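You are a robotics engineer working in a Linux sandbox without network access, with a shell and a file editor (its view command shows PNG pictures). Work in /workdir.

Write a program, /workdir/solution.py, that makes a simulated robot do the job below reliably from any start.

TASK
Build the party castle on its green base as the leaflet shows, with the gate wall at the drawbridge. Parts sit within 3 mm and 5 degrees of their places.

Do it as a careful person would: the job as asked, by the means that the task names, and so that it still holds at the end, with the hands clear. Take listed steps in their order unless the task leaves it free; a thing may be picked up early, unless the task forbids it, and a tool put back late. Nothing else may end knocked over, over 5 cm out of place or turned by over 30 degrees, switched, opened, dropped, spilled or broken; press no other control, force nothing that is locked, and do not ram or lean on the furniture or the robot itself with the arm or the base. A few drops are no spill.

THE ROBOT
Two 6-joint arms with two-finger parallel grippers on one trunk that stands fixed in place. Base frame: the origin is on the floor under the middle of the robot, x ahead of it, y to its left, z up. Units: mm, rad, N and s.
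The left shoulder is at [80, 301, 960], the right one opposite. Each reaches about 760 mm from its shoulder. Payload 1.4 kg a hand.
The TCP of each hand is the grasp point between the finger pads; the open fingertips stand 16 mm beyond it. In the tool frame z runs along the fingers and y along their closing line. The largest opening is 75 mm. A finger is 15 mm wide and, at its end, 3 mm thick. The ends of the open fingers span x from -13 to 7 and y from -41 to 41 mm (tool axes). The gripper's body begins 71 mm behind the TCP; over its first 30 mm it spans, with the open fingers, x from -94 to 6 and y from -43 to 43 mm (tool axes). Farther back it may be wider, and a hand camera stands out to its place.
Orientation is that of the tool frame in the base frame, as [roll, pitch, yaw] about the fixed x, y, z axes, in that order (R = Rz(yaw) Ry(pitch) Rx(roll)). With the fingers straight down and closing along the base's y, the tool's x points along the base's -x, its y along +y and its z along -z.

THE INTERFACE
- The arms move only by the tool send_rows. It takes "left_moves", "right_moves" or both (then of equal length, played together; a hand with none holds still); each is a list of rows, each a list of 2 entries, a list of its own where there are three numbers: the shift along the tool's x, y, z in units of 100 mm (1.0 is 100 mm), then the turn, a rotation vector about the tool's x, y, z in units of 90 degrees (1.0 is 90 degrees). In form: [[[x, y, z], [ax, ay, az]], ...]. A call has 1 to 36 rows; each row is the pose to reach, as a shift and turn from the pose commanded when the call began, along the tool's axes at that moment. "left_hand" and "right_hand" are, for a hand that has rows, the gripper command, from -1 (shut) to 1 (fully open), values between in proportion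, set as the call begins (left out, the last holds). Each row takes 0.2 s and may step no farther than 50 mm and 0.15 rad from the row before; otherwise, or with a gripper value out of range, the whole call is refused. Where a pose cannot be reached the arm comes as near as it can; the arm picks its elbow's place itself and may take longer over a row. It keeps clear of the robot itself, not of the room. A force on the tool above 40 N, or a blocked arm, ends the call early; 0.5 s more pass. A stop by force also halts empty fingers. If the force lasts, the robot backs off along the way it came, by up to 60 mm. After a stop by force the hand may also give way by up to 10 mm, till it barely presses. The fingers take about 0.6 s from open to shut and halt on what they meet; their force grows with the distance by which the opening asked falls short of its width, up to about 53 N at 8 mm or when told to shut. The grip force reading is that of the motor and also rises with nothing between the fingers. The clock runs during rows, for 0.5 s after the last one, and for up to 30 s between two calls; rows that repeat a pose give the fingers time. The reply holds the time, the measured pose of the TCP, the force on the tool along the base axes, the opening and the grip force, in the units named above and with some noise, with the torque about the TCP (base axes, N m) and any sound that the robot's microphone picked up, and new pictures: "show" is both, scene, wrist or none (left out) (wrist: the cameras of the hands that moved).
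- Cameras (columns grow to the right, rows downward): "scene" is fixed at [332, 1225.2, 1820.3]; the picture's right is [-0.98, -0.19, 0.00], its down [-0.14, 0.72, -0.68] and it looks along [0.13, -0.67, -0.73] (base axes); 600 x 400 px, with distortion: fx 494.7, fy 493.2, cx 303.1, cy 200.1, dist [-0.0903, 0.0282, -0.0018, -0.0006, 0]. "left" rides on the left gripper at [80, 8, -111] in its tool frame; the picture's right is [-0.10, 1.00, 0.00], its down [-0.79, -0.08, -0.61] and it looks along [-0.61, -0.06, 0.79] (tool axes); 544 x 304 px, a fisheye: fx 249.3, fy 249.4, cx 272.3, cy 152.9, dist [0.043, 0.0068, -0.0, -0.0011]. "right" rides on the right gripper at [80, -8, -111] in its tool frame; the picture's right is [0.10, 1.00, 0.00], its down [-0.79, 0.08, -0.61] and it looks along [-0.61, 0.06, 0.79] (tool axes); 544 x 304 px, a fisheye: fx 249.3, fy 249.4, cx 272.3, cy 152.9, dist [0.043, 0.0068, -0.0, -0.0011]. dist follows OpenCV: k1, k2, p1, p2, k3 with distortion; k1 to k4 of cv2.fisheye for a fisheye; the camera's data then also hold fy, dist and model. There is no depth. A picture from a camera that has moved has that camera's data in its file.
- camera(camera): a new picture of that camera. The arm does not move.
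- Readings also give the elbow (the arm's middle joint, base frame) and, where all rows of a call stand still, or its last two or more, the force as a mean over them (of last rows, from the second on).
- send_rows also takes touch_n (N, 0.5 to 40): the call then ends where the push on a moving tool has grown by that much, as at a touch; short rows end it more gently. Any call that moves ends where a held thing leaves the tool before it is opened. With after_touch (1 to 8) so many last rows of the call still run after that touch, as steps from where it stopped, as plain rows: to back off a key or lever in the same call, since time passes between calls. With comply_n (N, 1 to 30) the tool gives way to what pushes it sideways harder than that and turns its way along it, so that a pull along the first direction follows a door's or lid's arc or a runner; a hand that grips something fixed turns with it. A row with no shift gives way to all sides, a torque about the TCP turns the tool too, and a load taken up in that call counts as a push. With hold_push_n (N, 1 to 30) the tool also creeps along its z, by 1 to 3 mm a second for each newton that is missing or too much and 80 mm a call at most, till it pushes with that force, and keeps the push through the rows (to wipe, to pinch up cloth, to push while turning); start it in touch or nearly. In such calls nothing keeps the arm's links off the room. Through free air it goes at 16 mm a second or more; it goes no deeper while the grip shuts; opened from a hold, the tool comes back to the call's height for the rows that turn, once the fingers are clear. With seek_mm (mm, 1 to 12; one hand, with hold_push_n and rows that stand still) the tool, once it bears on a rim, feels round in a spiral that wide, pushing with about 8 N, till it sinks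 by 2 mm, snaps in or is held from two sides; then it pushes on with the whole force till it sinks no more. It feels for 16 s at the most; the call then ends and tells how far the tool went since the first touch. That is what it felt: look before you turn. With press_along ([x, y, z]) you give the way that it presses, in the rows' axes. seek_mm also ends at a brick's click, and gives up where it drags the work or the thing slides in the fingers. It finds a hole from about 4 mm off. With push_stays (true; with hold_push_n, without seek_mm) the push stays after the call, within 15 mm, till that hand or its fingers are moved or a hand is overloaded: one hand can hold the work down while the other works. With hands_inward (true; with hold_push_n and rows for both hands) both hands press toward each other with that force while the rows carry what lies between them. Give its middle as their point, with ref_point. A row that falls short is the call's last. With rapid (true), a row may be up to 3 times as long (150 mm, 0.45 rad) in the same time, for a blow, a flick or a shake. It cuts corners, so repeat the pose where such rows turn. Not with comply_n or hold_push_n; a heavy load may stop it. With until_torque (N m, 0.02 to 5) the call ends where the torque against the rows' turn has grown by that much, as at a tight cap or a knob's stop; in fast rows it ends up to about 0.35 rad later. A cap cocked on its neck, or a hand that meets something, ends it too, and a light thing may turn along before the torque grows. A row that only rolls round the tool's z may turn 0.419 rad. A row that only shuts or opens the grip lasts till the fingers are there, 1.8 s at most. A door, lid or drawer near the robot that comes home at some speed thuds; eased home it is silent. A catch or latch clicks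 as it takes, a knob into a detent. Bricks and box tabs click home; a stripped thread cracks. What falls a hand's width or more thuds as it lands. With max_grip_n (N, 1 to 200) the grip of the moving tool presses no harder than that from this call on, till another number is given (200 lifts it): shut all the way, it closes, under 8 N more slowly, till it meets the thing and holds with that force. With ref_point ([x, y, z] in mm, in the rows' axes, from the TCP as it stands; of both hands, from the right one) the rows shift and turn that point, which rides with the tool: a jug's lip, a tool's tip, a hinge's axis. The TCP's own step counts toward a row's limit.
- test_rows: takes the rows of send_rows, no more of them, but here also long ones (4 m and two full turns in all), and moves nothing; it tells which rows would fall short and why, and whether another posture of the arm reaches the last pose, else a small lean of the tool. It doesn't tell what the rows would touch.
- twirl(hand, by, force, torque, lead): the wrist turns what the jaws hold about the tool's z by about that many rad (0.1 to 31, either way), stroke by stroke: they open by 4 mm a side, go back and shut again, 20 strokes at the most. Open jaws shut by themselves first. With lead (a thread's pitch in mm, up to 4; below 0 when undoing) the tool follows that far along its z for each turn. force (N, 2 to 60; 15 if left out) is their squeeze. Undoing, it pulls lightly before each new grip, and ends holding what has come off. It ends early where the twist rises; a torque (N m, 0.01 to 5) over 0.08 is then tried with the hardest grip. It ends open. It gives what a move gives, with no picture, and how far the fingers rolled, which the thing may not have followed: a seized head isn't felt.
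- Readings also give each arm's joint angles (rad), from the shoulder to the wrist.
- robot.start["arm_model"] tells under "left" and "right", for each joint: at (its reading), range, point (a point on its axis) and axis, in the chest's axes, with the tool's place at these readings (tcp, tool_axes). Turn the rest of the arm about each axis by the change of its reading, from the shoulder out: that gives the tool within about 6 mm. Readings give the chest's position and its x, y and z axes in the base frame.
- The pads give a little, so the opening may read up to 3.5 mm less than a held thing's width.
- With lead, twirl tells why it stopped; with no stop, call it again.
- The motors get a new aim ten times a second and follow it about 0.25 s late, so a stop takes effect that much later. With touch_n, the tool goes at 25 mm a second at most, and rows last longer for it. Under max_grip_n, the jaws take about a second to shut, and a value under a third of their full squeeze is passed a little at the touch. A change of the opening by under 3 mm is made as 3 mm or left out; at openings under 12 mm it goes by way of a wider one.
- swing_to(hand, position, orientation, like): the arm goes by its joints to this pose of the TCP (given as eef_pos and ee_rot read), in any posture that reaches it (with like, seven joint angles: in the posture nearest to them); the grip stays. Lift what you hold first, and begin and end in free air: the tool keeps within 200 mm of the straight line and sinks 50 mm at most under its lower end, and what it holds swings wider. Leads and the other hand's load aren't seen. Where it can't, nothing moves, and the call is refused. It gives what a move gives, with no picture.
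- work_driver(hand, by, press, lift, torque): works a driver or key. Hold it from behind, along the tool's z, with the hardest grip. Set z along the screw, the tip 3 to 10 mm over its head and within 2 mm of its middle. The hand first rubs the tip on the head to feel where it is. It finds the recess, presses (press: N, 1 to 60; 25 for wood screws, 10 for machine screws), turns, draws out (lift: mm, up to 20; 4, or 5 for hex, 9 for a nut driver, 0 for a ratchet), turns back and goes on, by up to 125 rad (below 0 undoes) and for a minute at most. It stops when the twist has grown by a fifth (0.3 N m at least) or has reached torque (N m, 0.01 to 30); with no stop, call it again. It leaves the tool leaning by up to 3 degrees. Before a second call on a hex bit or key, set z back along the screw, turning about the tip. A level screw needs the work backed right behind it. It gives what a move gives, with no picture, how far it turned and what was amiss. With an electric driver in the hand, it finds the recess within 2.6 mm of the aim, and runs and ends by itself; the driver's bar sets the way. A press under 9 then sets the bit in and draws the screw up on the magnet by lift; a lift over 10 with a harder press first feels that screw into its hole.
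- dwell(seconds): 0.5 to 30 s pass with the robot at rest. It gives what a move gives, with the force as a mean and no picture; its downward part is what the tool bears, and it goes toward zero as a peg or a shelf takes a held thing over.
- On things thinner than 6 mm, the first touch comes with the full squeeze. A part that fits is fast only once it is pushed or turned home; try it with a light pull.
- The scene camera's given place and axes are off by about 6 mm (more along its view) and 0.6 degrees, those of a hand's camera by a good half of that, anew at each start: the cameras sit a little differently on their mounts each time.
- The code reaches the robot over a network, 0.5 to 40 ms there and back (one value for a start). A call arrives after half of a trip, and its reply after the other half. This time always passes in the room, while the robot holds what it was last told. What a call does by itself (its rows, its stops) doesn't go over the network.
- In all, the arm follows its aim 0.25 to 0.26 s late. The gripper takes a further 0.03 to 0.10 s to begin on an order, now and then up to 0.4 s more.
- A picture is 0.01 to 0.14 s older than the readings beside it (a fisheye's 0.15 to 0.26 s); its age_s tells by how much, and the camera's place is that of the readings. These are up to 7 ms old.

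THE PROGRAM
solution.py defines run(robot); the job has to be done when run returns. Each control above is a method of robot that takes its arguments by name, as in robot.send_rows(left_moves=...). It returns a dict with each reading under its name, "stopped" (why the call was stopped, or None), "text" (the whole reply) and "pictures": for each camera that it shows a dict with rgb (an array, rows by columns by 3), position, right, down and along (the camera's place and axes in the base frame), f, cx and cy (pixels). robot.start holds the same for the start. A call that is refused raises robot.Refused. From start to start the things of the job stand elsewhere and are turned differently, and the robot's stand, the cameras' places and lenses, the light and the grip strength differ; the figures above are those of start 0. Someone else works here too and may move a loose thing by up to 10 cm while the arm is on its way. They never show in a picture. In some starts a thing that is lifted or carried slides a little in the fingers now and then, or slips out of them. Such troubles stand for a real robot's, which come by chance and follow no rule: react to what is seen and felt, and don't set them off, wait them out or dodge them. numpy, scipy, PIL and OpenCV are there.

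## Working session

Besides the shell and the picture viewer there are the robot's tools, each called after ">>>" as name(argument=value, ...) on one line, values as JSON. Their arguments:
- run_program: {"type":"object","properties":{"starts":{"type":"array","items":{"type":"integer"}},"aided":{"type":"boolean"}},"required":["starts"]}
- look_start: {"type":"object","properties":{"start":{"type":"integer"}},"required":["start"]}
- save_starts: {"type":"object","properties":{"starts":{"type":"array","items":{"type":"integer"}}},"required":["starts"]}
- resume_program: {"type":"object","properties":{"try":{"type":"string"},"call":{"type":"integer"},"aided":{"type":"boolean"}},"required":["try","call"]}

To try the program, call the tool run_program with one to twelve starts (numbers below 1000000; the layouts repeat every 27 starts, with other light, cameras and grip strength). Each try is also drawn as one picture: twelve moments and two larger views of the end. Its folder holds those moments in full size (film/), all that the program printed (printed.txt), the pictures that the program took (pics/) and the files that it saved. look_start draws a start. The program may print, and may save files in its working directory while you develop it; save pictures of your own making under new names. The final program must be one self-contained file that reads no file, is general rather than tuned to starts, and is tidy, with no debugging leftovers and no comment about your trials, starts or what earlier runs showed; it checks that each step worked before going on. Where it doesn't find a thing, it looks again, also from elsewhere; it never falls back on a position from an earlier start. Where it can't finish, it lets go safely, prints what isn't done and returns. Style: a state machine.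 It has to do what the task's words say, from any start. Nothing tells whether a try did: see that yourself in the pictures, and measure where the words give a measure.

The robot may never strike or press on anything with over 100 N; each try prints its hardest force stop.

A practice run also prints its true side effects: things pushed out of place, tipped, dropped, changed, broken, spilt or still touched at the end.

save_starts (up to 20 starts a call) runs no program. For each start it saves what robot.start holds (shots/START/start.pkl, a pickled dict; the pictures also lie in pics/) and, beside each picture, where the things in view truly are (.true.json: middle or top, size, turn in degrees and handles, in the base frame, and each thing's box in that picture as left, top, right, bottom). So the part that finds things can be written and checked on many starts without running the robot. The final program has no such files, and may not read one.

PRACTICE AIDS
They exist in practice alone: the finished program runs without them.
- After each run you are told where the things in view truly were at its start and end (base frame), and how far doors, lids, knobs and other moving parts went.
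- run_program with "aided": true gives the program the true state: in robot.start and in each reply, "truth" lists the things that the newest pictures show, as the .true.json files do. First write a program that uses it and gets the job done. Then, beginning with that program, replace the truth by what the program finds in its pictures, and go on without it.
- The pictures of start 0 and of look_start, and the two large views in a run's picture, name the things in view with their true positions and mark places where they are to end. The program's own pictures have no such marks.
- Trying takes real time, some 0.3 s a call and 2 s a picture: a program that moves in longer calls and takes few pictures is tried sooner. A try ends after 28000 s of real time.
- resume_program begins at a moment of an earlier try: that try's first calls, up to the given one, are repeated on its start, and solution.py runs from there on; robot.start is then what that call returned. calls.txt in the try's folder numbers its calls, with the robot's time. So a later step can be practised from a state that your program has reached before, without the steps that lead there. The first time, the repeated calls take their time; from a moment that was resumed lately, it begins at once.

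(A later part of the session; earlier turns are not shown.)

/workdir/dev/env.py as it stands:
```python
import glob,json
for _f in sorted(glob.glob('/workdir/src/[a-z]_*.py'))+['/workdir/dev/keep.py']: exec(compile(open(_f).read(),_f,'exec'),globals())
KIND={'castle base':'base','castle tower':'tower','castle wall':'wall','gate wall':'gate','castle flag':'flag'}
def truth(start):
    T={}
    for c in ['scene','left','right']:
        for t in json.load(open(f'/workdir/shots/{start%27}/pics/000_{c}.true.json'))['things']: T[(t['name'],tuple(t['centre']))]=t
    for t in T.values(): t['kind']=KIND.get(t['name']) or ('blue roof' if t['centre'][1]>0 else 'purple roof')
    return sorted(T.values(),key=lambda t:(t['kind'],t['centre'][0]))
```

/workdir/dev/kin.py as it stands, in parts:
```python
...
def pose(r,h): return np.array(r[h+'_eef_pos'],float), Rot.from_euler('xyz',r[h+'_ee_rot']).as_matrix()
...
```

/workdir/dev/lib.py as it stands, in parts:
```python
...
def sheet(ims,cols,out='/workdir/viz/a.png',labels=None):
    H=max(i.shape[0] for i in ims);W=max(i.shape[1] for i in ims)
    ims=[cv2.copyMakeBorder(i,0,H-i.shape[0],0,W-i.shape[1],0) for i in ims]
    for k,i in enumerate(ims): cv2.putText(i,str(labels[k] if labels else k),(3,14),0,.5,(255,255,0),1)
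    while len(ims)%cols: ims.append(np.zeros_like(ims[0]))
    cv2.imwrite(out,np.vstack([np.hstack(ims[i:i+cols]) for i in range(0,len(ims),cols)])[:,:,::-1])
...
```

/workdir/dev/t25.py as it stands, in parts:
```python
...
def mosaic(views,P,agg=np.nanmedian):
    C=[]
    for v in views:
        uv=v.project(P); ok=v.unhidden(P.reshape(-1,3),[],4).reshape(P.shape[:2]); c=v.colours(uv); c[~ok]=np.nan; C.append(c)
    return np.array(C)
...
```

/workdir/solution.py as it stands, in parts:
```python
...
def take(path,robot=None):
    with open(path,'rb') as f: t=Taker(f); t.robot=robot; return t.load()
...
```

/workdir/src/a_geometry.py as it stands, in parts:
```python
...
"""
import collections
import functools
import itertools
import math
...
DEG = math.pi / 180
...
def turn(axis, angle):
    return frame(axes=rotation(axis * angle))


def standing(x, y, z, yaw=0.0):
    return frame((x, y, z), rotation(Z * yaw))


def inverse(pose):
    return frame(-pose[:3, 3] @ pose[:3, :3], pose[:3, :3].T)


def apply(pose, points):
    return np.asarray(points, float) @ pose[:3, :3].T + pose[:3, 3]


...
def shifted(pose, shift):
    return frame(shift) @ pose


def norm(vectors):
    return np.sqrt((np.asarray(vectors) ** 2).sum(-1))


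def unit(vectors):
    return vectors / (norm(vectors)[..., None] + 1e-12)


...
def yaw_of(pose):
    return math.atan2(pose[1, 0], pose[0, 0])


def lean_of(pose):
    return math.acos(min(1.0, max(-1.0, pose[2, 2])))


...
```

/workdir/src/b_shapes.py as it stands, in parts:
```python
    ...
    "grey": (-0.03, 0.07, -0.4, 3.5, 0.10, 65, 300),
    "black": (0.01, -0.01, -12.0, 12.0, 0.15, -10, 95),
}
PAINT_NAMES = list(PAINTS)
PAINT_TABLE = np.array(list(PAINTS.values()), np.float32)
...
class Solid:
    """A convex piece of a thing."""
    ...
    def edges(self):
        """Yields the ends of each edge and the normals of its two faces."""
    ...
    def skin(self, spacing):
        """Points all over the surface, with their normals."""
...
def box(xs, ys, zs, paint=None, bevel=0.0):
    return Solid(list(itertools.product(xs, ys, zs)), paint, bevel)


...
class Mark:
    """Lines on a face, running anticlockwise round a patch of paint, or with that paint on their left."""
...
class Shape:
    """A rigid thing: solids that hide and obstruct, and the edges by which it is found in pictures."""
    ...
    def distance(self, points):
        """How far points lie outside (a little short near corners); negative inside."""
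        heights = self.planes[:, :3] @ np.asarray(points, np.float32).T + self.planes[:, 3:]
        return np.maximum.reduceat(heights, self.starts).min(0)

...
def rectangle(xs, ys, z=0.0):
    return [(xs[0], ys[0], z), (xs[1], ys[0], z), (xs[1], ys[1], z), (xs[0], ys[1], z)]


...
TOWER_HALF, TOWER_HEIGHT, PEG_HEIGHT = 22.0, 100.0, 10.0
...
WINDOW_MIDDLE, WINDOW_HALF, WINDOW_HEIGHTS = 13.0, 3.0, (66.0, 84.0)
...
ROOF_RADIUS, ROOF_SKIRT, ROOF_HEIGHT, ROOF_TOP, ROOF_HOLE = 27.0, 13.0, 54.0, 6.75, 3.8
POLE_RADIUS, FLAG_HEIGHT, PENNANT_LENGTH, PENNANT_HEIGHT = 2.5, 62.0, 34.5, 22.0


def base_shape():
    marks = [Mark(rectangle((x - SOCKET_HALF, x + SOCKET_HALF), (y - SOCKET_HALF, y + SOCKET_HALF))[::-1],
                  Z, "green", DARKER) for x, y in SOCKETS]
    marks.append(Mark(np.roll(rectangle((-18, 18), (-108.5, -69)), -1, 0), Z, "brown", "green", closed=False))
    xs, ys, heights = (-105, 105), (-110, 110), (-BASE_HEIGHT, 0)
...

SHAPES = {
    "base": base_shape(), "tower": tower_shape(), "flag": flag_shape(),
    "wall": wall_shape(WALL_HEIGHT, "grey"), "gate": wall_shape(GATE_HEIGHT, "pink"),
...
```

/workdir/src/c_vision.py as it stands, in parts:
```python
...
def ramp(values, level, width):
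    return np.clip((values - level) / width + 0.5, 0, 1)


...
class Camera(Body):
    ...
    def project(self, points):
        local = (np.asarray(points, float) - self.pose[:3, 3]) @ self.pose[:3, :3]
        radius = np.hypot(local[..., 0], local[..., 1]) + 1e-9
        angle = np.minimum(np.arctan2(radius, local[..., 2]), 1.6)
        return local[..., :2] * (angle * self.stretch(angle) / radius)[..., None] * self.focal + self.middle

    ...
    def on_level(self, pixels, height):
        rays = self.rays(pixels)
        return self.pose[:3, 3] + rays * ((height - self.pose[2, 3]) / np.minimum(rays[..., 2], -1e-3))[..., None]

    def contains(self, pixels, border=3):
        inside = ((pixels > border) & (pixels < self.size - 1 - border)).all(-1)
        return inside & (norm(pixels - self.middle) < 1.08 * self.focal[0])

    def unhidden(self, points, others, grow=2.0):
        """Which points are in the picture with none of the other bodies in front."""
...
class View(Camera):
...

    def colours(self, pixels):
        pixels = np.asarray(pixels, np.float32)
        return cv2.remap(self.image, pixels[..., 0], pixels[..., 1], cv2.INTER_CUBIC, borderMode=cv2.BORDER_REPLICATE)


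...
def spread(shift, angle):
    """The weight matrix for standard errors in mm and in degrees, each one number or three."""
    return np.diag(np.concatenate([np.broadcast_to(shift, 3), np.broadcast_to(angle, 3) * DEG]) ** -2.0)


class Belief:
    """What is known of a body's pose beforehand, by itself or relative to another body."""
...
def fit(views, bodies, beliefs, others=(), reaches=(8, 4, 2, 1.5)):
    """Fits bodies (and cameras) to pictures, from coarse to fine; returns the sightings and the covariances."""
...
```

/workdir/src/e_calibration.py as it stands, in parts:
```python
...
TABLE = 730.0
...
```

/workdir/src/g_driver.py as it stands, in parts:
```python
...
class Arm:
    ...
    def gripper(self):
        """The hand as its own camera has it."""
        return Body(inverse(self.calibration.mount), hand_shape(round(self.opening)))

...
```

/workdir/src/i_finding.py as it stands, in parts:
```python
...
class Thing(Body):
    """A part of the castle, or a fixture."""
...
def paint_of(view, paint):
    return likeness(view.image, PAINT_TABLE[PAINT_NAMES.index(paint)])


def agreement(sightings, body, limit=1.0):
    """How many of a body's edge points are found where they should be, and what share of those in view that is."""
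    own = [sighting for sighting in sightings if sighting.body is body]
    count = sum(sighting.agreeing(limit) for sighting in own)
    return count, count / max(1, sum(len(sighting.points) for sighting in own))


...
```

View /workdir/viz/a.png

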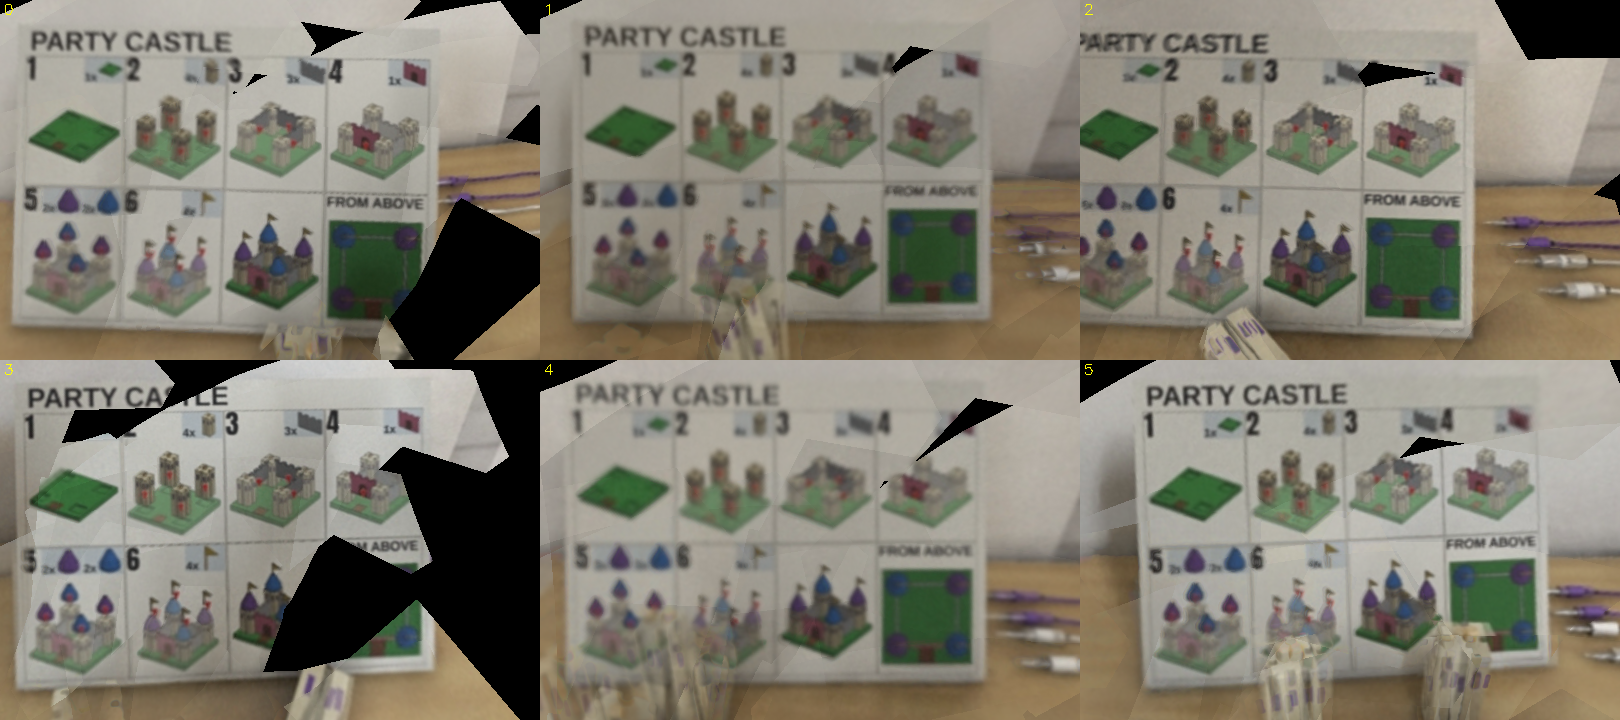

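```bash
cd /workdir && cat > dev/t26.py <<'EOF'
exec(open('/workdir/dev/env.py').read())
import warnings; warnings.simplefilter('ignore')
exec(open('dev/t25.py').read().split('import warnings')[0].split('minimize\n')[1])
ims=[]
for st in (60,71,72):
    w=take(f'runs/022_start{st}/w.pkl'); T=truth(st); tb=[t for t in T if t['kind']=='base'][0]
    M=w.base.pose@inverse(standing(*tb['centre'][:2],748,tb['yaw']*DEG))
    F=np.array([t['centre'] for t in T if t['kind']=='flag']); W=np.array([t['centre'] for t in T if t['kind'] in('wall','gate')]); W=W[np.argsort(W[:,0])]
    for P,sg,z in ((F,1,739),(F,1,757),(W,-1,739),(W,-1,751)):
        yaw=math.atan2(*(P[1]-P[0])[1::-1]); o=P[0]+unit(P[1]-P[0])*93
        Fr=M@standing(o[0],o[1],z,yaw); U,Vv=np.meshgrid(np.arange(-200,200.),np.arange(250,-150,-1.) if sg>0 else np.arange(150,-250,-1.))
        im=np.nan_to_num(np.nanmedian(mosaic([v for v in w.views if v.arm.sign==sg],apply(Fr,np.stack([U,Vv,0*U],-1))),0)); im=np.clip(im*1.2,0,255).astype(np.uint8)
        im[::50,::10]=(0,255,255); im[::10,::50]=(0,255,255); ims.append(im)
sheet(ims,4)
EOF
python3 dev/t26.py
```

```text
(no output)
```

View /workdir/viz/a.png

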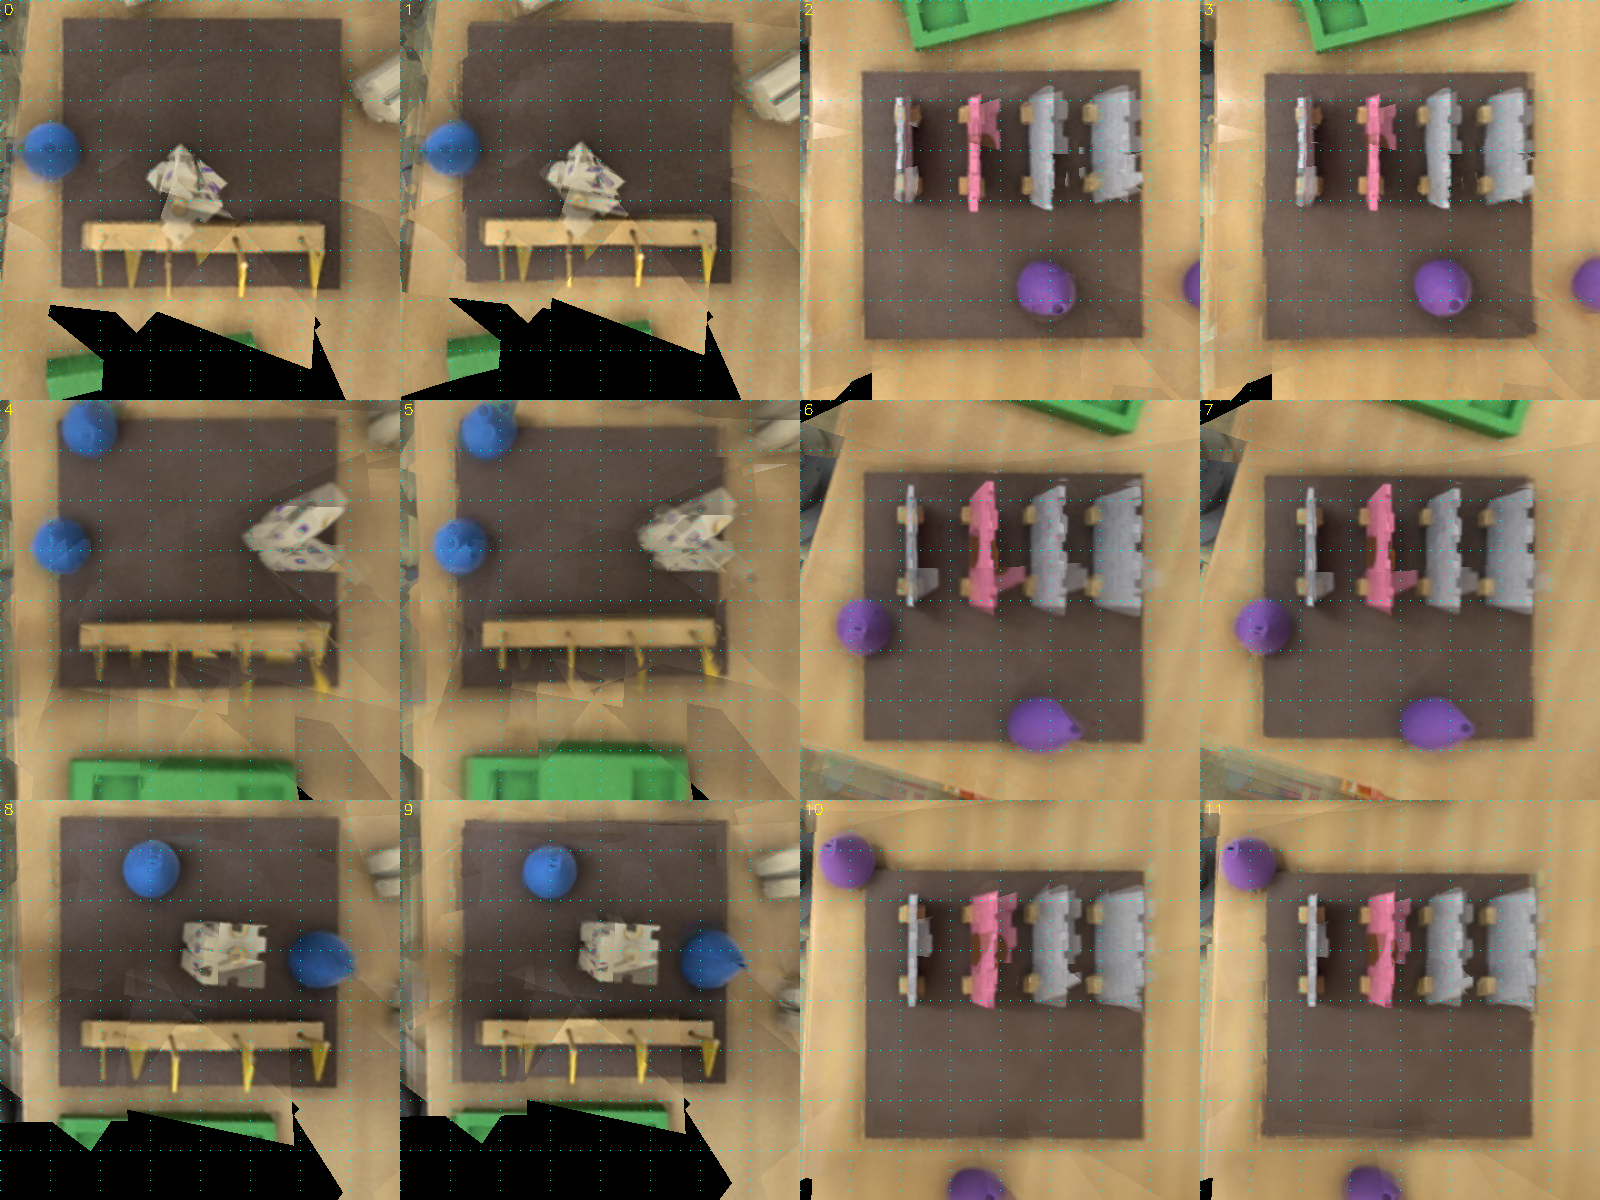

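```bash
cd /workdir && python3 - <<'EOF'
p='/workdir/src/b_shapes.py'; s=open(p).read()
s=s.replace('''    "black": (0.01, -0.01, -12.0, 12.0, 0.15, -10, 95),
''','''    "black": (0.01, -0.01, -12.0, 12.0, 0.15, -10, 95),
    "board": (0.19, -0.07, 0.3, 2.0, 0.10, 15, 130),
''')
s=s.replace('''POLE_RADIUS, FLAG_HEIGHT, PENNANT_LENGTH, PENNANT_HEIGHT = 2.5, 62.0, 34.5, 22.0
''','''POLE_RADIUS, FLAG_HEIGHT, PENNANT_LENGTH, PENNANT_HEIGHT = 2.5, 62.0, 34.5, 22.0

# The boards that the walls and the flags come on, in frames on the table under their middles.
BOARD_HEIGHT, BOARD_ROW = 9.0, (-93, -31, 31, 93)
RACK_PLACES = [standing(x, 55, BOARD_HEIGHT, -math.pi / 2) for x in BOARD_ROW]
STAND_PLACES = [standing(x, -80, 7, -math.pi / 2) for x in BOARD_ROW]
''')
s=s.replace('''SHAPES = {
''','''def board_shape(fittings):
    return Shape([box((-139, 139), (-134, 134), (0, BOARD_HEIGHT), "board"), *fittings], spacing=5.0)


def leaflet_shape():
    """The leaflet leans back from its lower edge, which lies along y; it is known by two of its green pictures."""
    page = turn(Y, 30 * DEG) @ turn(Z, -math.pi / 2) @ turn(X, math.pi / 2)
    corners = apply(page, rectangle((-210, 210), (0, 297)))
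    patches = [rectangle((106.5, 195), (15, 109)), [(-197, 188, 0), (-143, 162, 0), (-106, 193, 0), (-158, 213, 0)]]
    return Shape([Solid(np.vstack([corners, corners * [1, 1, 0]]))],
                 [Mark(apply(page, patch), page[:3, 2], "green", "cream") for patch in patches], spacing=3.0)


SHAPES = {
    "rack": board_shape([box((x - 13, x + 13), (y - 8, y + 8), (0, 21)) for x in BOARD_ROW for y in (20, 90)]),
    "stand": board_shape([box((-115, 115), (-92, -68), (BOARD_HEIGHT, 27), "wood")]), "leaflet": leaflet_shape(),
''')
open(p,'w').write(s)
p='/workdir/src/a_geometry.py'; s=open(p).read()
s=s.replace('import collections\n','import collections\nimport copy\n')
open(p,'w').write(s)
EOF
cat >> src/i_finding.py <<'EOF'


def locate(thing, views, others, weight, reaches=(10, 6, 3, 1.5)):
    """Fits one thing to the nearest pictures that show it; returns its agreement with them."""
    shown = [copy.copy(view) for view in views if view.unhidden(apply(thing.pose, samples(thing.shape)), []).mean() > 0.3]
    shown = sorted(shown, key=lambda view: norm(view.pose[:3, 3] - thing.centre))[:6]
    beliefs = [Belief(thing, weight)] + [Belief(view, spread(1.0, 0.2)) for view in shown]
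    return agreement(fit(shown, [thing], beliefs, others, reaches)[0], thing)


@functools.lru_cache(maxsize=None)
def samples(shape):
    """Some points all over the painted part of a shape, a little inside its outline."""
    points = shape.edges[np.linspace(0, len(shape.edges) - 1, 40).astype(int), :3]
    return points + 0.15 * (points.mean(0) - points)


def coverage(views, maps, poses, points):
    """For each pose, how much of the paint the pictures show at these points of a thing that stood there."""
    places = points @ poses[:, :3, :3].transpose(0, 2, 1) + poses[:, None, :3, 3]
    total, count = np.zeros(len(poses)), np.zeros(len(poses))
    for view, values in zip(views, maps):
        pixels = view.project(places)
        columns, rows = np.moveaxis(np.clip(np.round(pixels), 0, view.size - 1).astype(int), -1, 0)
        seen = view.contains(pixels) & view.open_pixels[rows, columns]
        total += (values[rows, columns] * seen).mean(1)
        count += seen.mean(1)
    return total / (count + 0.5)


def blobs(mask, least, most):
    """The middles of the patches of a mask that have between so many pixels."""
    _, _, sizes, middles = cv2.connectedComponentsWithStats(mask.astype(np.uint8))
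    return middles[1:][(sizes[1:, cv2.CC_STAT_AREA] >= least) & (sizes[1:, cv2.CC_STAT_AREA] <= most)]


def resting(kind, lean, axis):
    """The pose of a part that is tipped by so many degrees and rests on the level z = 0."""
    pose = turn(axis, lean * DEG)
    return shifted(pose, -Z * apply(pose, SHAPES[kind].corners)[:, 2].min())


def on_table(poses):
    x, y = poses[:, 0, 3], poses[:, 1, 3]
    return poses[(x > 120) & (x < 900) & (y > -600) & (y < 800)]


def blob_guesses(views, maps, shape, rests, sizes):
    """Poses that put the middle of a thing's paint on the middle of a patch, for each way that it may rest."""
    middle, poses = samples(shape).mean(0), []
    for view, values in zip(views, maps):
        pixels = blobs((values > 0.5) & view.open_pixels, *sizes)
        for rest in rests:
            centre = apply(rest, middle)
            poses += [shifted(rest, place - centre) for place in view.on_level(pixels, centre[2])]
    return on_table(np.reshape(poses, (-1, 4, 4)))


def window_map(view):
    """Where a picture has small patches that are bluer than the cream round them."""
    logs = np.log(view.image + 4)
    blue = cv2.GaussianBlur(logs[..., 2] - logs[..., 1], (0, 0), 0.8)
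    peaks = cv2.morphologyEx(blue, cv2.MORPH_TOPHAT, np.ones((15, 15)))
    return ramp(peaks, 0.2, 0.12) * ramp(blue, 0.03, 0.1) * (logs[..., 0] > logs[..., 1] + 0.03)


def tower_guesses(views, maps):
    """Poses of a tower, upright, leaning or lying, whose upper face has its windows on two patches."""
    poses, middle = [], (0, -TOWER_HALF, np.mean(WINDOW_HEIGHTS))
    for view, values in zip(views, maps):
        pixels = blobs((values > 0.5) & view.open_pixels, 5, 700)
        for lean in (0, 25, 55, 90, 115):
            rest = shifted(resting("tower", -lean, X), Z * (TABLE + 4))
            centre = apply(rest, middle)
            places = view.on_level(pixels, centre[2])
            gaps = places[:, None] - places
            for i, j in np.argwhere(abs(norm(gaps) - 2 * WINDOW_MIDDLE) < 4.5):
                pose = turn(Z, math.atan2(gaps[i, j, 1], gaps[i, j, 0])) @ rest
                pose = shifted(pose, (places[i] + places[j]) / 2 - apply(pose, middle))
                if apply(inverse(pose), view.pose[:3, 3])[1] < -2 * TOWER_HALF:
                    poses.append(pose)
    return on_table(np.reshape(poses, (-1, 4, 4)))


def guesses(kind, views, parts):
    """Likely poses of a thing of this kind, the likeliest first."""
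    shape = SHAPES[kind]
    paint = PAINT_OF[kind]
    maps = [paint_of(view, paint) for view in views]
    if kind == "tower":
        windows = [window_map(view) for view in views]
        poses = tower_guesses(views, windows)
        spots = np.vstack([apply(turn(Z, quarter * math.pi / 2), [(side * WINDOW_MIDDLE, -TOWER_HALF, np.mean(WINDOW_HEIGHTS))
                                                                  for side in (-1, 1)]) for quarter in range(4)])
        near = [cv2.dilate(values, np.ones((5, 5))) for values in windows]
        scores = coverage(views, maps, poses, samples(shape)) + coverage(views, near, poses, spots)
    else:
        if kind in HOLDERS:
            poses = np.reshape([standing(*pose[:2, 3], TABLE, yaw_of(pose)) for part in parts if part.kind in HOLDERS[kind][0]
                                for place in HOLDERS[kind][1] for half in (0, math.pi)
                                for pose in [part.pose @ turn(Z, half) @ inverse(place)]], (-1, 4, 4))
        else:
            rests = [standing(0, 0, TABLE + height, yaw * DEG) @ resting(kind, lean, X)
                     for lean, heights, yaws in RESTS[kind] for height in heights for yaw in yaws]
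            poses = blob_guesses(views, maps, shape, rests, BLOB_SIZES.get(kind, (150, 40000)))
        scores = coverage(views, maps, poses, samples(shape))
    order = np.argsort(-scores)
    return poses[order[scores[order] > 0.25]]


PAINT_OF = {"tower": "cream", "wall": "grey", "gate": "pink", "blue roof": "blue", "purple roof": "purple",
            "flag": "yellow", "rack": "board", "stand": "board", "leaflet": "green"}
HOLDERS = {"rack": (("wall", "gate"), RACK_PLACES), "stand": (("flag",), STAND_PLACES)}
BLOB_SIZES = {"flag": (12, 3000)}
# How a thing may rest: its lean, the heights over the table and the turns to try.
WALL_RESTS = [(0, (9,), range(0, 180, 12)), (90, (4, 20), range(0, 360, 20))]
ROOF_RESTS = [(0, (4, 18), (0,)), (116, (4, 18), range(0, 360, 30))]
RESTS = {"wall": WALL_RESTS, "gate": WALL_RESTS, "blue roof": ROOF_RESTS, "purple roof": ROOF_RESTS,
         "flag": [(0, (7,), range(0, 360, 15)), (90, (4, 18), range(0, 360, 20)), (-90, (4, 18), range(0, 360, 20))]}


def overlaps(thing, other):
    return min(thing.distance(other.centre[None])[0], other.distance(thing.centre[None])[0]) < 8


def search(kind, count, views, known):
    """Up to so many things of a kind that the pictures show besides the known ones."""
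    found, tried = [], []
    weight = spread([10, 10, 0.5], [0.1, 0.1, 6]) if kind in FIXTURES else spread(8, 8)
    for pose in guesses(kind, views, known):
        thing = Thing(kind, pose)
        corners = apply(pose, samples(thing.shape))
        if any(norm(corners - earlier).max() < 12 for earlier in tried) or (
                kind not in FIXTURES and any(overlaps(thing, other) for other in known + [entry[1] for entry in found] if other.kind not in HOLDERS)):
            continue
        tried.append(corners)
        points, share = locate(thing, views, known + [entry[1] for entry in found], weight)
        if VERBOSE: print('   try',kind,pose[:3,3],'->',thing.pose[:3,3],round(lean_of(thing.pose)/DEG),points,round(share,2))
        if points > 40 and share > 0.45:
            found.append((share, thing))
        if len(tried) >= 10 * count or sum(share > 0.65 for share, _ in found) >= count:
            break
    return [thing for _, thing in sorted(found, key=lambda entry: -entry[0])[:count]]


FIXTURES = ("leaflet", "rack", "stand")
VERBOSE = False
EOF
python3 - <<'EOF'
p='/workdir/src/c_vision.py'; s=open(p).read()
s=s.replace('''    def colours(self, pixels):''','''    @functools.cached_property
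    def open_pixels(self):
        """The pixels that the camera's own hand leaves free."""
        mask = np.zeros(self.image.shape[:2], np.uint8)
        for solid in self.gripper.shape.solids:
            outline = self.project(apply(self.pose @ self.gripper.pose, solid.skin(15)[0]))
            cv2.fillConvexPoly(mask, cv2.convexHull(np.round(outline).astype(np.int32)), 1)
        return cv2.dilate(mask, np.ones((7, 7))) == 0

    def colours(self, pixels):''')
open(p,'w').write(s)
p='/workdir/src/i_finding.py'; s=open(p).read()
s=s.replace('''RESTS = {"wall": WALL_RESTS,''','''RESTS = {"leaflet": [(0, (0,), range(-30, 31, 6))], "wall": WALL_RESTS,''')
s=s.replace('''    points = shape.edges[np.linspace(0, len(shape.edges) - 1, 40).astype(int), :3]
    return points + 0.15 * (points.mean(0) - points)
''','''    points = shape.edges[shape.edges[:, 13] == PAINT_NAMES.index(PAINT_OF[kind]), :3]
    points = points[np.linspace(0, len(points) - 1, 40).astype(int)]
    return points + 0.15 * (points.mean(0) - points)
''').replace('def samples(shape):\n    """Some points all over the painted part of a shape, a little inside its outline."""','def samples(kind):\n    """Some points all over the painted part of a thing, a little inside its outline."""\n    shape = SHAPES[kind]')
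s=s.replace('samples(thing.shape)','samples(thing.kind)').replace('samples(shape)','samples(kind)').replace('def blob_guesses(views, maps, shape,','def blob_guesses(views, maps, kind,').replace('blob_guesses(views, maps, shape,','blob_guesses(views, maps, kind,')
s=s.replace('''    middle, poses = samples(kind).mean(0), []''','''    middle, poses = MIDDLES.get(kind, samples(kind).mean(0)), []''')
s=s.replace('''BLOB_SIZES =''','''MIDDLES = {"leaflet": (31, -151, 54)}
BLOB_SIZES =''')
open(p,'w').write(s)
EOF
cat > dev/t27.py <<'EOF'
exec(open('/workdir/dev/env.py').read())
def compare(w,things,st):
    T=truth(st); tb=[t for t in T if t['kind']=='base'][0]
    M=standing(*tb['centre'][:2],748,tb['yaw']*DEG)@inverse(w.base.pose); out=[]
    for t in T:
        if t['kind']=='base': continue
        c=[b for b in things if b.kind==t['kind']]
        b=min(c,key=lambda b:norm(apply(M,b.centre)-t['centre']),default=None)
        if b is None or norm(apply(M,b.centre)-t['centre'])>15: out.append(f"MISS {t['kind']}{t['centre']}"); continue
        e=apply(M,b.centre)-t['centre']; l=lean_of(b.pose)/DEG-t['tilt']
        if norm(e)>4 or abs(l)>3.5: out.append(f"{t['kind']}{np.int32(t['centre'])}{e.round().astype(int)}L{l:.0f}")
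    return ' '.join(out)
if __name__=='__main__':
  VERBOSE=len(sys.argv)>2
  for r in sorted(glob.glob(sys.argv[1]+'/w.pkl')):
    w=take(r); st=int(r.split('start')[1].split('/')[0]); known=[w.base]; tt=[]
    for k,n in (('leaflet',1),('gate',1),('wall',3),('rack',1),('blue roof',2),('purple roof',2),('tower',4),('flag',4),('stand',1)):
        t=time.time(); f=search(k,n,w.views,known); known+=f; tt.append(f'{k[:3]}{len(f)}:{time.time()-t:.1f}')
    print(st,*tt); print('    ',compare(w,known,st))
EOF
python3 dev/t27.py 'runs/022*'
```

```text
54 lea0:0.4 gat1:0.1 wal3:1.3 rac1:0.1 blu2:0.6 pur2:0.2 tow4:2.7 fla1:1.3 sta1:0.1
     MISS blue roof[327.0, 205.0, 757.0] blue roof[436 648 757][ 1  2 -5]L1 MISS flag[387.0, 313.0, 769.0] MISS flag[449.0, 313.0, 769.0] flag[511 313 769][ 2 -4 -1]L-0 MISS purple roof[680.0, -348.0, 757.0] wall[ 387 -155  770][-4 -3  4]L15
55 lea0:0.4 gat1:0.1 wal3:0.3 rac1:0.1 blu2:1.0 pur2:0.5 tow4:0.4 fla4:0.8 sta0:0.5
     MISS blue roof[370.0, 339.0, 762.0] MISS flag[437.0, 313.0, 769.0] flag[499 313 769][-2 -3  4]L-1 MISS purple roof[369.0, -176.0, 757.0] wall[ 629 -151  770][ 5 -1  1]L7
60 lea0:0.3 gat1:0.1 wal3:1.4 rac1:0.1 blu2:0.1 pur2:0.2 tow4:0.4 fla4:1.6 sta1:0.1
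     blue roof[326 326 763][5 1 3]L-12 MISS blue roof[572.0, 582.0, 757.0] MISS flag[520.0, 245.0, 769.0] MISS purple roof[528.0, -342.0, 766.0] MISS purple roof[701.0, -340.0, 757.0] MISS tower[320.0, 586.0, 785.0] tower[680 438 752][1 1 1]L-4 MISS wall[393.0, -205.0, 770.0]
62 lea0:0.2 gat1:0.1 wal3:1.6 rac1:0.1 blu2:0.1 pur2:0.1 tow4:1.5 fla2:0.6 sta1:0.1
     flag[287 213 769][-1  0 -5]L0 MISS flag[349.0, 213.0, 769.0] tower[577 301 752][-3  1  7]L-12 MISS wall[287.0, -229.0, 770.0]
71 lea0:0.3 gat1:0.1 wal3:0.3 rac1:0.1 blu2:0.2 pur2:0.1 tow4:0.5 fla1:1.7 sta1:0.2
     MISS flag[432.0, 346.0, 769.0] MISS flag[494.0, 345.0, 769.0] MISS flag[556.0, 344.0, 769.0] MISS purple roof[607.0, -283.0, 766.0]
72 lea0:0.3 gat1:0.1 wal3:0.5 rac1:0.1 blu2:0.1 pur2:0.2 tow4:2.5 fla4:0.9 sta1:0.1
     MISS blue roof[639.0, 356.0, 766.0] MISS flag[488.0, 270.0, 769.0] flag[550 268 769][ 0 -4 -5]L-2 purple roof[ 374 -102  762][ 5 -2 -3]L-10 purple roof[ 520 -432  757][ 6  0 -3]L0 tower[651 583 752][-1  4 -4]L-0 MISS tower[724.0, 443.0, 785.0] tower[742 303 785][11 -3 -3]L110 wall[ 631 -181  770][4 1 1]L0
```

```bash
cd /workdir && python3 dev/t27.py 'runs/022_start60' v | cut -c1-150 | head -90
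```

```text
   try leaflet [531.42  71.74 730.  ] -> [544.66  78.55 730.04] 0 53 0.27
   try leaflet [380.42  40.74 730.  ] -> [378.24  51.12 729.94] 0 31 0.2
   try leaflet [398.62 123.   730.  ] -> [398.38 127.49 730.01] 0 5 0.05
   try leaflet [392.53  43.27 730.  ] -> [386.26  49.6  730.02] 0 22 0.15
   try leaflet [407.09 118.06 730.  ] -> [407.44 111.25 730.  ] 0 17 0.17
   try leaflet [543.53  74.27 730.  ] -> [555.61  77.62 729.98] 0 43 0.3
   try leaflet [393.03  50.81 730.  ] -> [390.71  51.56 730.02] 0 16 0.15
   try leaflet [422.71 122.13 730.  ] -> [421.61 119.56 730.  ] 0 11 0.11
   try leaflet [418.73  62.03 730.  ] -> [422.41  63.1  730.01] 0 12 0.12
   try leaflet [421.05  66.73 730.  ] -> [420.59  66.61 730.  ] 0 11 0.11
   try gate [ 461.3  -201.69  739.  ] -> [ 461.1  -201.61  740.13] 0 403 0.88
   try wall [ 520.89 -198.96  739.  ] -> [ 522.87 -201.05  739.87] 0 410 0.88
   try wall [ 581.07 -199.01  739.  ] -> [ 585.22 -200.4   738.77] 0 459 0.84
   try wall [ 533.24 -187.91  753.  ] -> [ 537.87 -195.42  747.77] 94 14 0.12
   try wall [ 553.35 -231.06  753.  ] -> [ 569.34 -226.96  754.64] 95 81 0.4
   try wall [ 545.34 -195.64  739.  ] -> [ 537.44 -189.7   740.95] 8 46 0.18
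   try wall [ 565.77 -234.39  753.  ] -> [ 572.2  -237.26  749.45] 94 95 0.46
   try wall [123.32 687.88 739.  ] -> [124.5  691.03 741.8 ] 15 131 0.52
   try wall [ 550.44 -194.48  739.  ] -> [ 558.07 -201.21  737.1 ] 8 62 0.31
   try wall [ 636.1  -171.31  737.  ] -> [ 638.39 -176.39  737.18] 90 27 0.16
   try wall [ 643.19 -186.32  737.  ] -> [ 635.62 -197.91  746.64] 76 80 0.23
   try wall [ 546.12 -194.54  739.  ] -> [ 550.56 -191.22  738.04] 3 89 0.38
   try wall [ 652.12 -214.18  737.  ] -> [ 651.78 -203.67  735.32] 93 23 0.09
   try wall [ 632.49 -163.36  737.  ] -> [ 628.41 -163.12  734.8 ] 89 19 0.16
   try wall [153.98 670.47 737.  ] -> [163.35 663.64 749.98] 84 77 0.25
   try wall [ 651.   -226.99  737.  ] -> [ 653.8  -218.88  742.84] 85 6 0.02
   try wall [ 638.45 -169.12  737.  ] -> [ 641.13 -185.57  741.27] 83 42 0.15
   try wall [ 635.13 -156.7   737.  ] -> [ 646.37 -161.87  740.38] 86 33 0.12
   try wall [ 394.88 -185.33  739.  ] -> [ 391.86 -188.03  751.18] 9 216 0.56
   try wall [143.45 677.85 737.  ] -> [136.65 671.68 739.29] 85 71 0.22
   try wall [ 549.27 -193.82  739.  ] -> [ 552.16 -195.48  739.25] 1 131 0.41
   try wall [124.56 607.4  737.  ] -> [119.99 602.94 739.81] 90 69 0.19
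   try wall [169.84 660.43 753.  ] -> [172.04 661.48 754.51] 85 113 0.29
   try wall [123.99 711.77 737.  ] -> [117.   707.14 741.34] 95 42 0.26
   try wall [164.68 647.51 737.  ] -> [165.41 641.5  734.47] 86 79 0.19
   try wall [161.36 659.93 737.  ] -> [161.96 655.97 742.03] 86 82 0.23
   try wall [131.02 681.18 737.  ] -> [120.08 677.13 742.  ] 91 76 0.22
   try wall [159.3  667.81 753.  ] -> [154.64 662.9  755.9 ] 89 66 0.2
   try wall [127.32 699.35 737.  ] -> [120.91 698.72 742.17] 87 46 0.28
   try wall [127.99 600.68 753.  ] -> [127.19 601.46 761.37] 91 96 0.27
   try wall [149.03 613.95 737.  ] -> [150.07 606.39 738.12] 85 63 0.15
   try rack [ 483.25 -241.84  730.  ] -> [ 492.35 -256.15  730.72] 0 558 0.88
   try blue roof [330.06 331.33 734.  ] -> [334.78 330.14 738.95] 4 174 0.7
   try blue roof [546.19 593.82 763.97] -> [565.35 588.84 750.29] 139 162 0.67
   try purple roof [ 530.63 -317.43  763.97] -> [ 532.72 -333.29  753.72] 139 214 0.83
   try purple roof [ 509.19 -344.14  777.97] -> [ 526.05 -340.48  758.45] 130 149 0.87
   try tower [414.32 490.22 756.  ] -> [415.07 492.24 749.87] 90 1128 0.85
   try tower [638.   407.39 756.  ] -> [641.98 407.92 749.54] 90 898 0.89
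   try tower [629.86 407.25 752.02] -> [641.57 409.33 746.05] 51 394 0.42
   try tower [464.55 316.5  734.  ] -> [464.   317.91 737.93] 0 477 0.85
   try tower [746.8  471.74 752.02] -> [738.94 466.74 751.83] 45 182 0.22
   try tower [630.84 421.21 752.02] -> [641.19 407.55 749.14] 86 678 0.77
   try flag [581.93 268.41 737.  ] -> [584.94 272.97 736.67] 5 192 0.78
   try flag [590.22 237.16 737.  ] -> [597.9  236.05 738.5 ] 10 70 0.38
   try flag [656.72 251.67 750.5 ] -> [653.25 253.06 751.44] 89 16 0.2
   try flag [663.17 248.65 736.5 ] -> [659.33 244.67 736.92] 90 14 0.18
   try flag [550.18 251.69 750.5 ] -> [553.21 256.   748.15] 92 74 0.51
   try flag [556.63 248.67 736.5 ] -> [553.66 249.82 737.27] 87 40 0.75
   try flag [396.07 251.62 737.  ] -> [394.77 254.31 736.11] 6 120 0.65
   try flag [404.84 219.61 737.  ] -> [398.1  235.76 735.98] 12 66 0.37
   try flag [662.33 253.26 736.5 ] -> [661.29 254.88 737.96] 87 7 0.09
   try flag [555.63 212.08 750.5 ] -> [556.82 216.71 750.14] 88 55 0.38
   try flag [561.87 205.5  736.5 ] -> [560.4  210.27 735.11] 91 48 0.34
   try flag [656.48 229.91 750.5 ] -> [654.87 232.16 750.25] 86 19 0.19
   try flag [662.73 223.33 736.5 ] -> [667.55 230.62 735.5 ] 86 27 0.25
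   try flag [567.19 205.04 750.5 ] -> [558.35 214.14 745.28] 84 54 0.4
   try flag [573.64 202.02 736.5 ] -> [570.38 210.53 733.29] 87 52 0.39
   try flag [ 852.49 -552.62  737.  ] -> [ 848.17 -545.6   728.43] 1 164 0.32
   try flag [657.15 255.13 736.5 ] -> [658.18 255.63 738.13] 87 17 0.16
   try flag [ 880.79 -572.48  737.  ] -> [ 885.91 -579.85  737.72] 8 91 0.17
   try flag [458.03 258.43 737.  ] -> [461.49 252.73 738.18] 3 122 0.58
   try flag [ 843.61 -544.86  737.  ] -> [ 841.88 -534.11  742.04] 2 128 0.23
   try flag [547.7  254.75 736.5 ] -> [543.7  253.51 742.34] 87 50 0.32
   try flag [446.76 236.98 736.5 ] -> [442.12 241.75 738.39] 89 54 0.36
   try flag [ 885.01 -556.88  737.  ] -> [ 879.41 -548.63  752.94] 2 109 0.18
   try flag [ 811.28 -544.78  737.  ] -> [ 801.52 -550.87  741.65] 5 104 0.24
   try flag [ 842.72 -590.41  750.5 ] -> [ 846.88 -597.48  753.63] 94 37 0.07
   try flag [ 853.76 -565.17  737.  ] -> [ 838.86 -564.17  733.77] 0 104 0.19
   try flag [ 842.84 -532.75  750.5 ] -> [ 846.91 -535.72  752.07] 96 38 0.07
   try flag [ 736.87 -517.3   737.  ] -> [ 723.74 -511.78  733.02] 2 149 0.47
   try flag [ 883.25 -594.44  736.5 ] -> [ 882.18 -583.82  736.81] 100 44 0.08
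   try flag [ 840.51 -586.41  750.5 ] -> [ 840.44 -565.3   745.7 ] 86 113 0.21
   try flag [ 890.48 -507.94  750.5 ] -> [ 881.32 -509.26  750.94] 87 67 0.11
   try flag [ 727.95 -573.14  750.5 ] -> [ 718.35 -567.94  744.48] 95 25 0.16
   try flag [ 725.52 -574.42  736.5 ] -> [ 713.59 -583.87  726.63] 86 68 0.55
   try flag [ 851.75 -521.95  750.5 ] -> [ 850.76 -520.79  747.5 ] 81 53 0.09
   try flag [ 865.22 -596.64  736.5 ] -> [ 877.48 -589.95  737.17] 104 64 0.11
   try flag [ 864.5  -588.46  750.5 ] -> [ 867.88 -580.96  746.96] 95 47 0.08
   try flag [557.03 218.74 736.5 ] -> [567.2  210.15 739.99] 88 18 0.12
   try flag [ 648.37 -491.72  737.  ] -> [ 646.14 -496.67  735.67] 2 56 0.43
```

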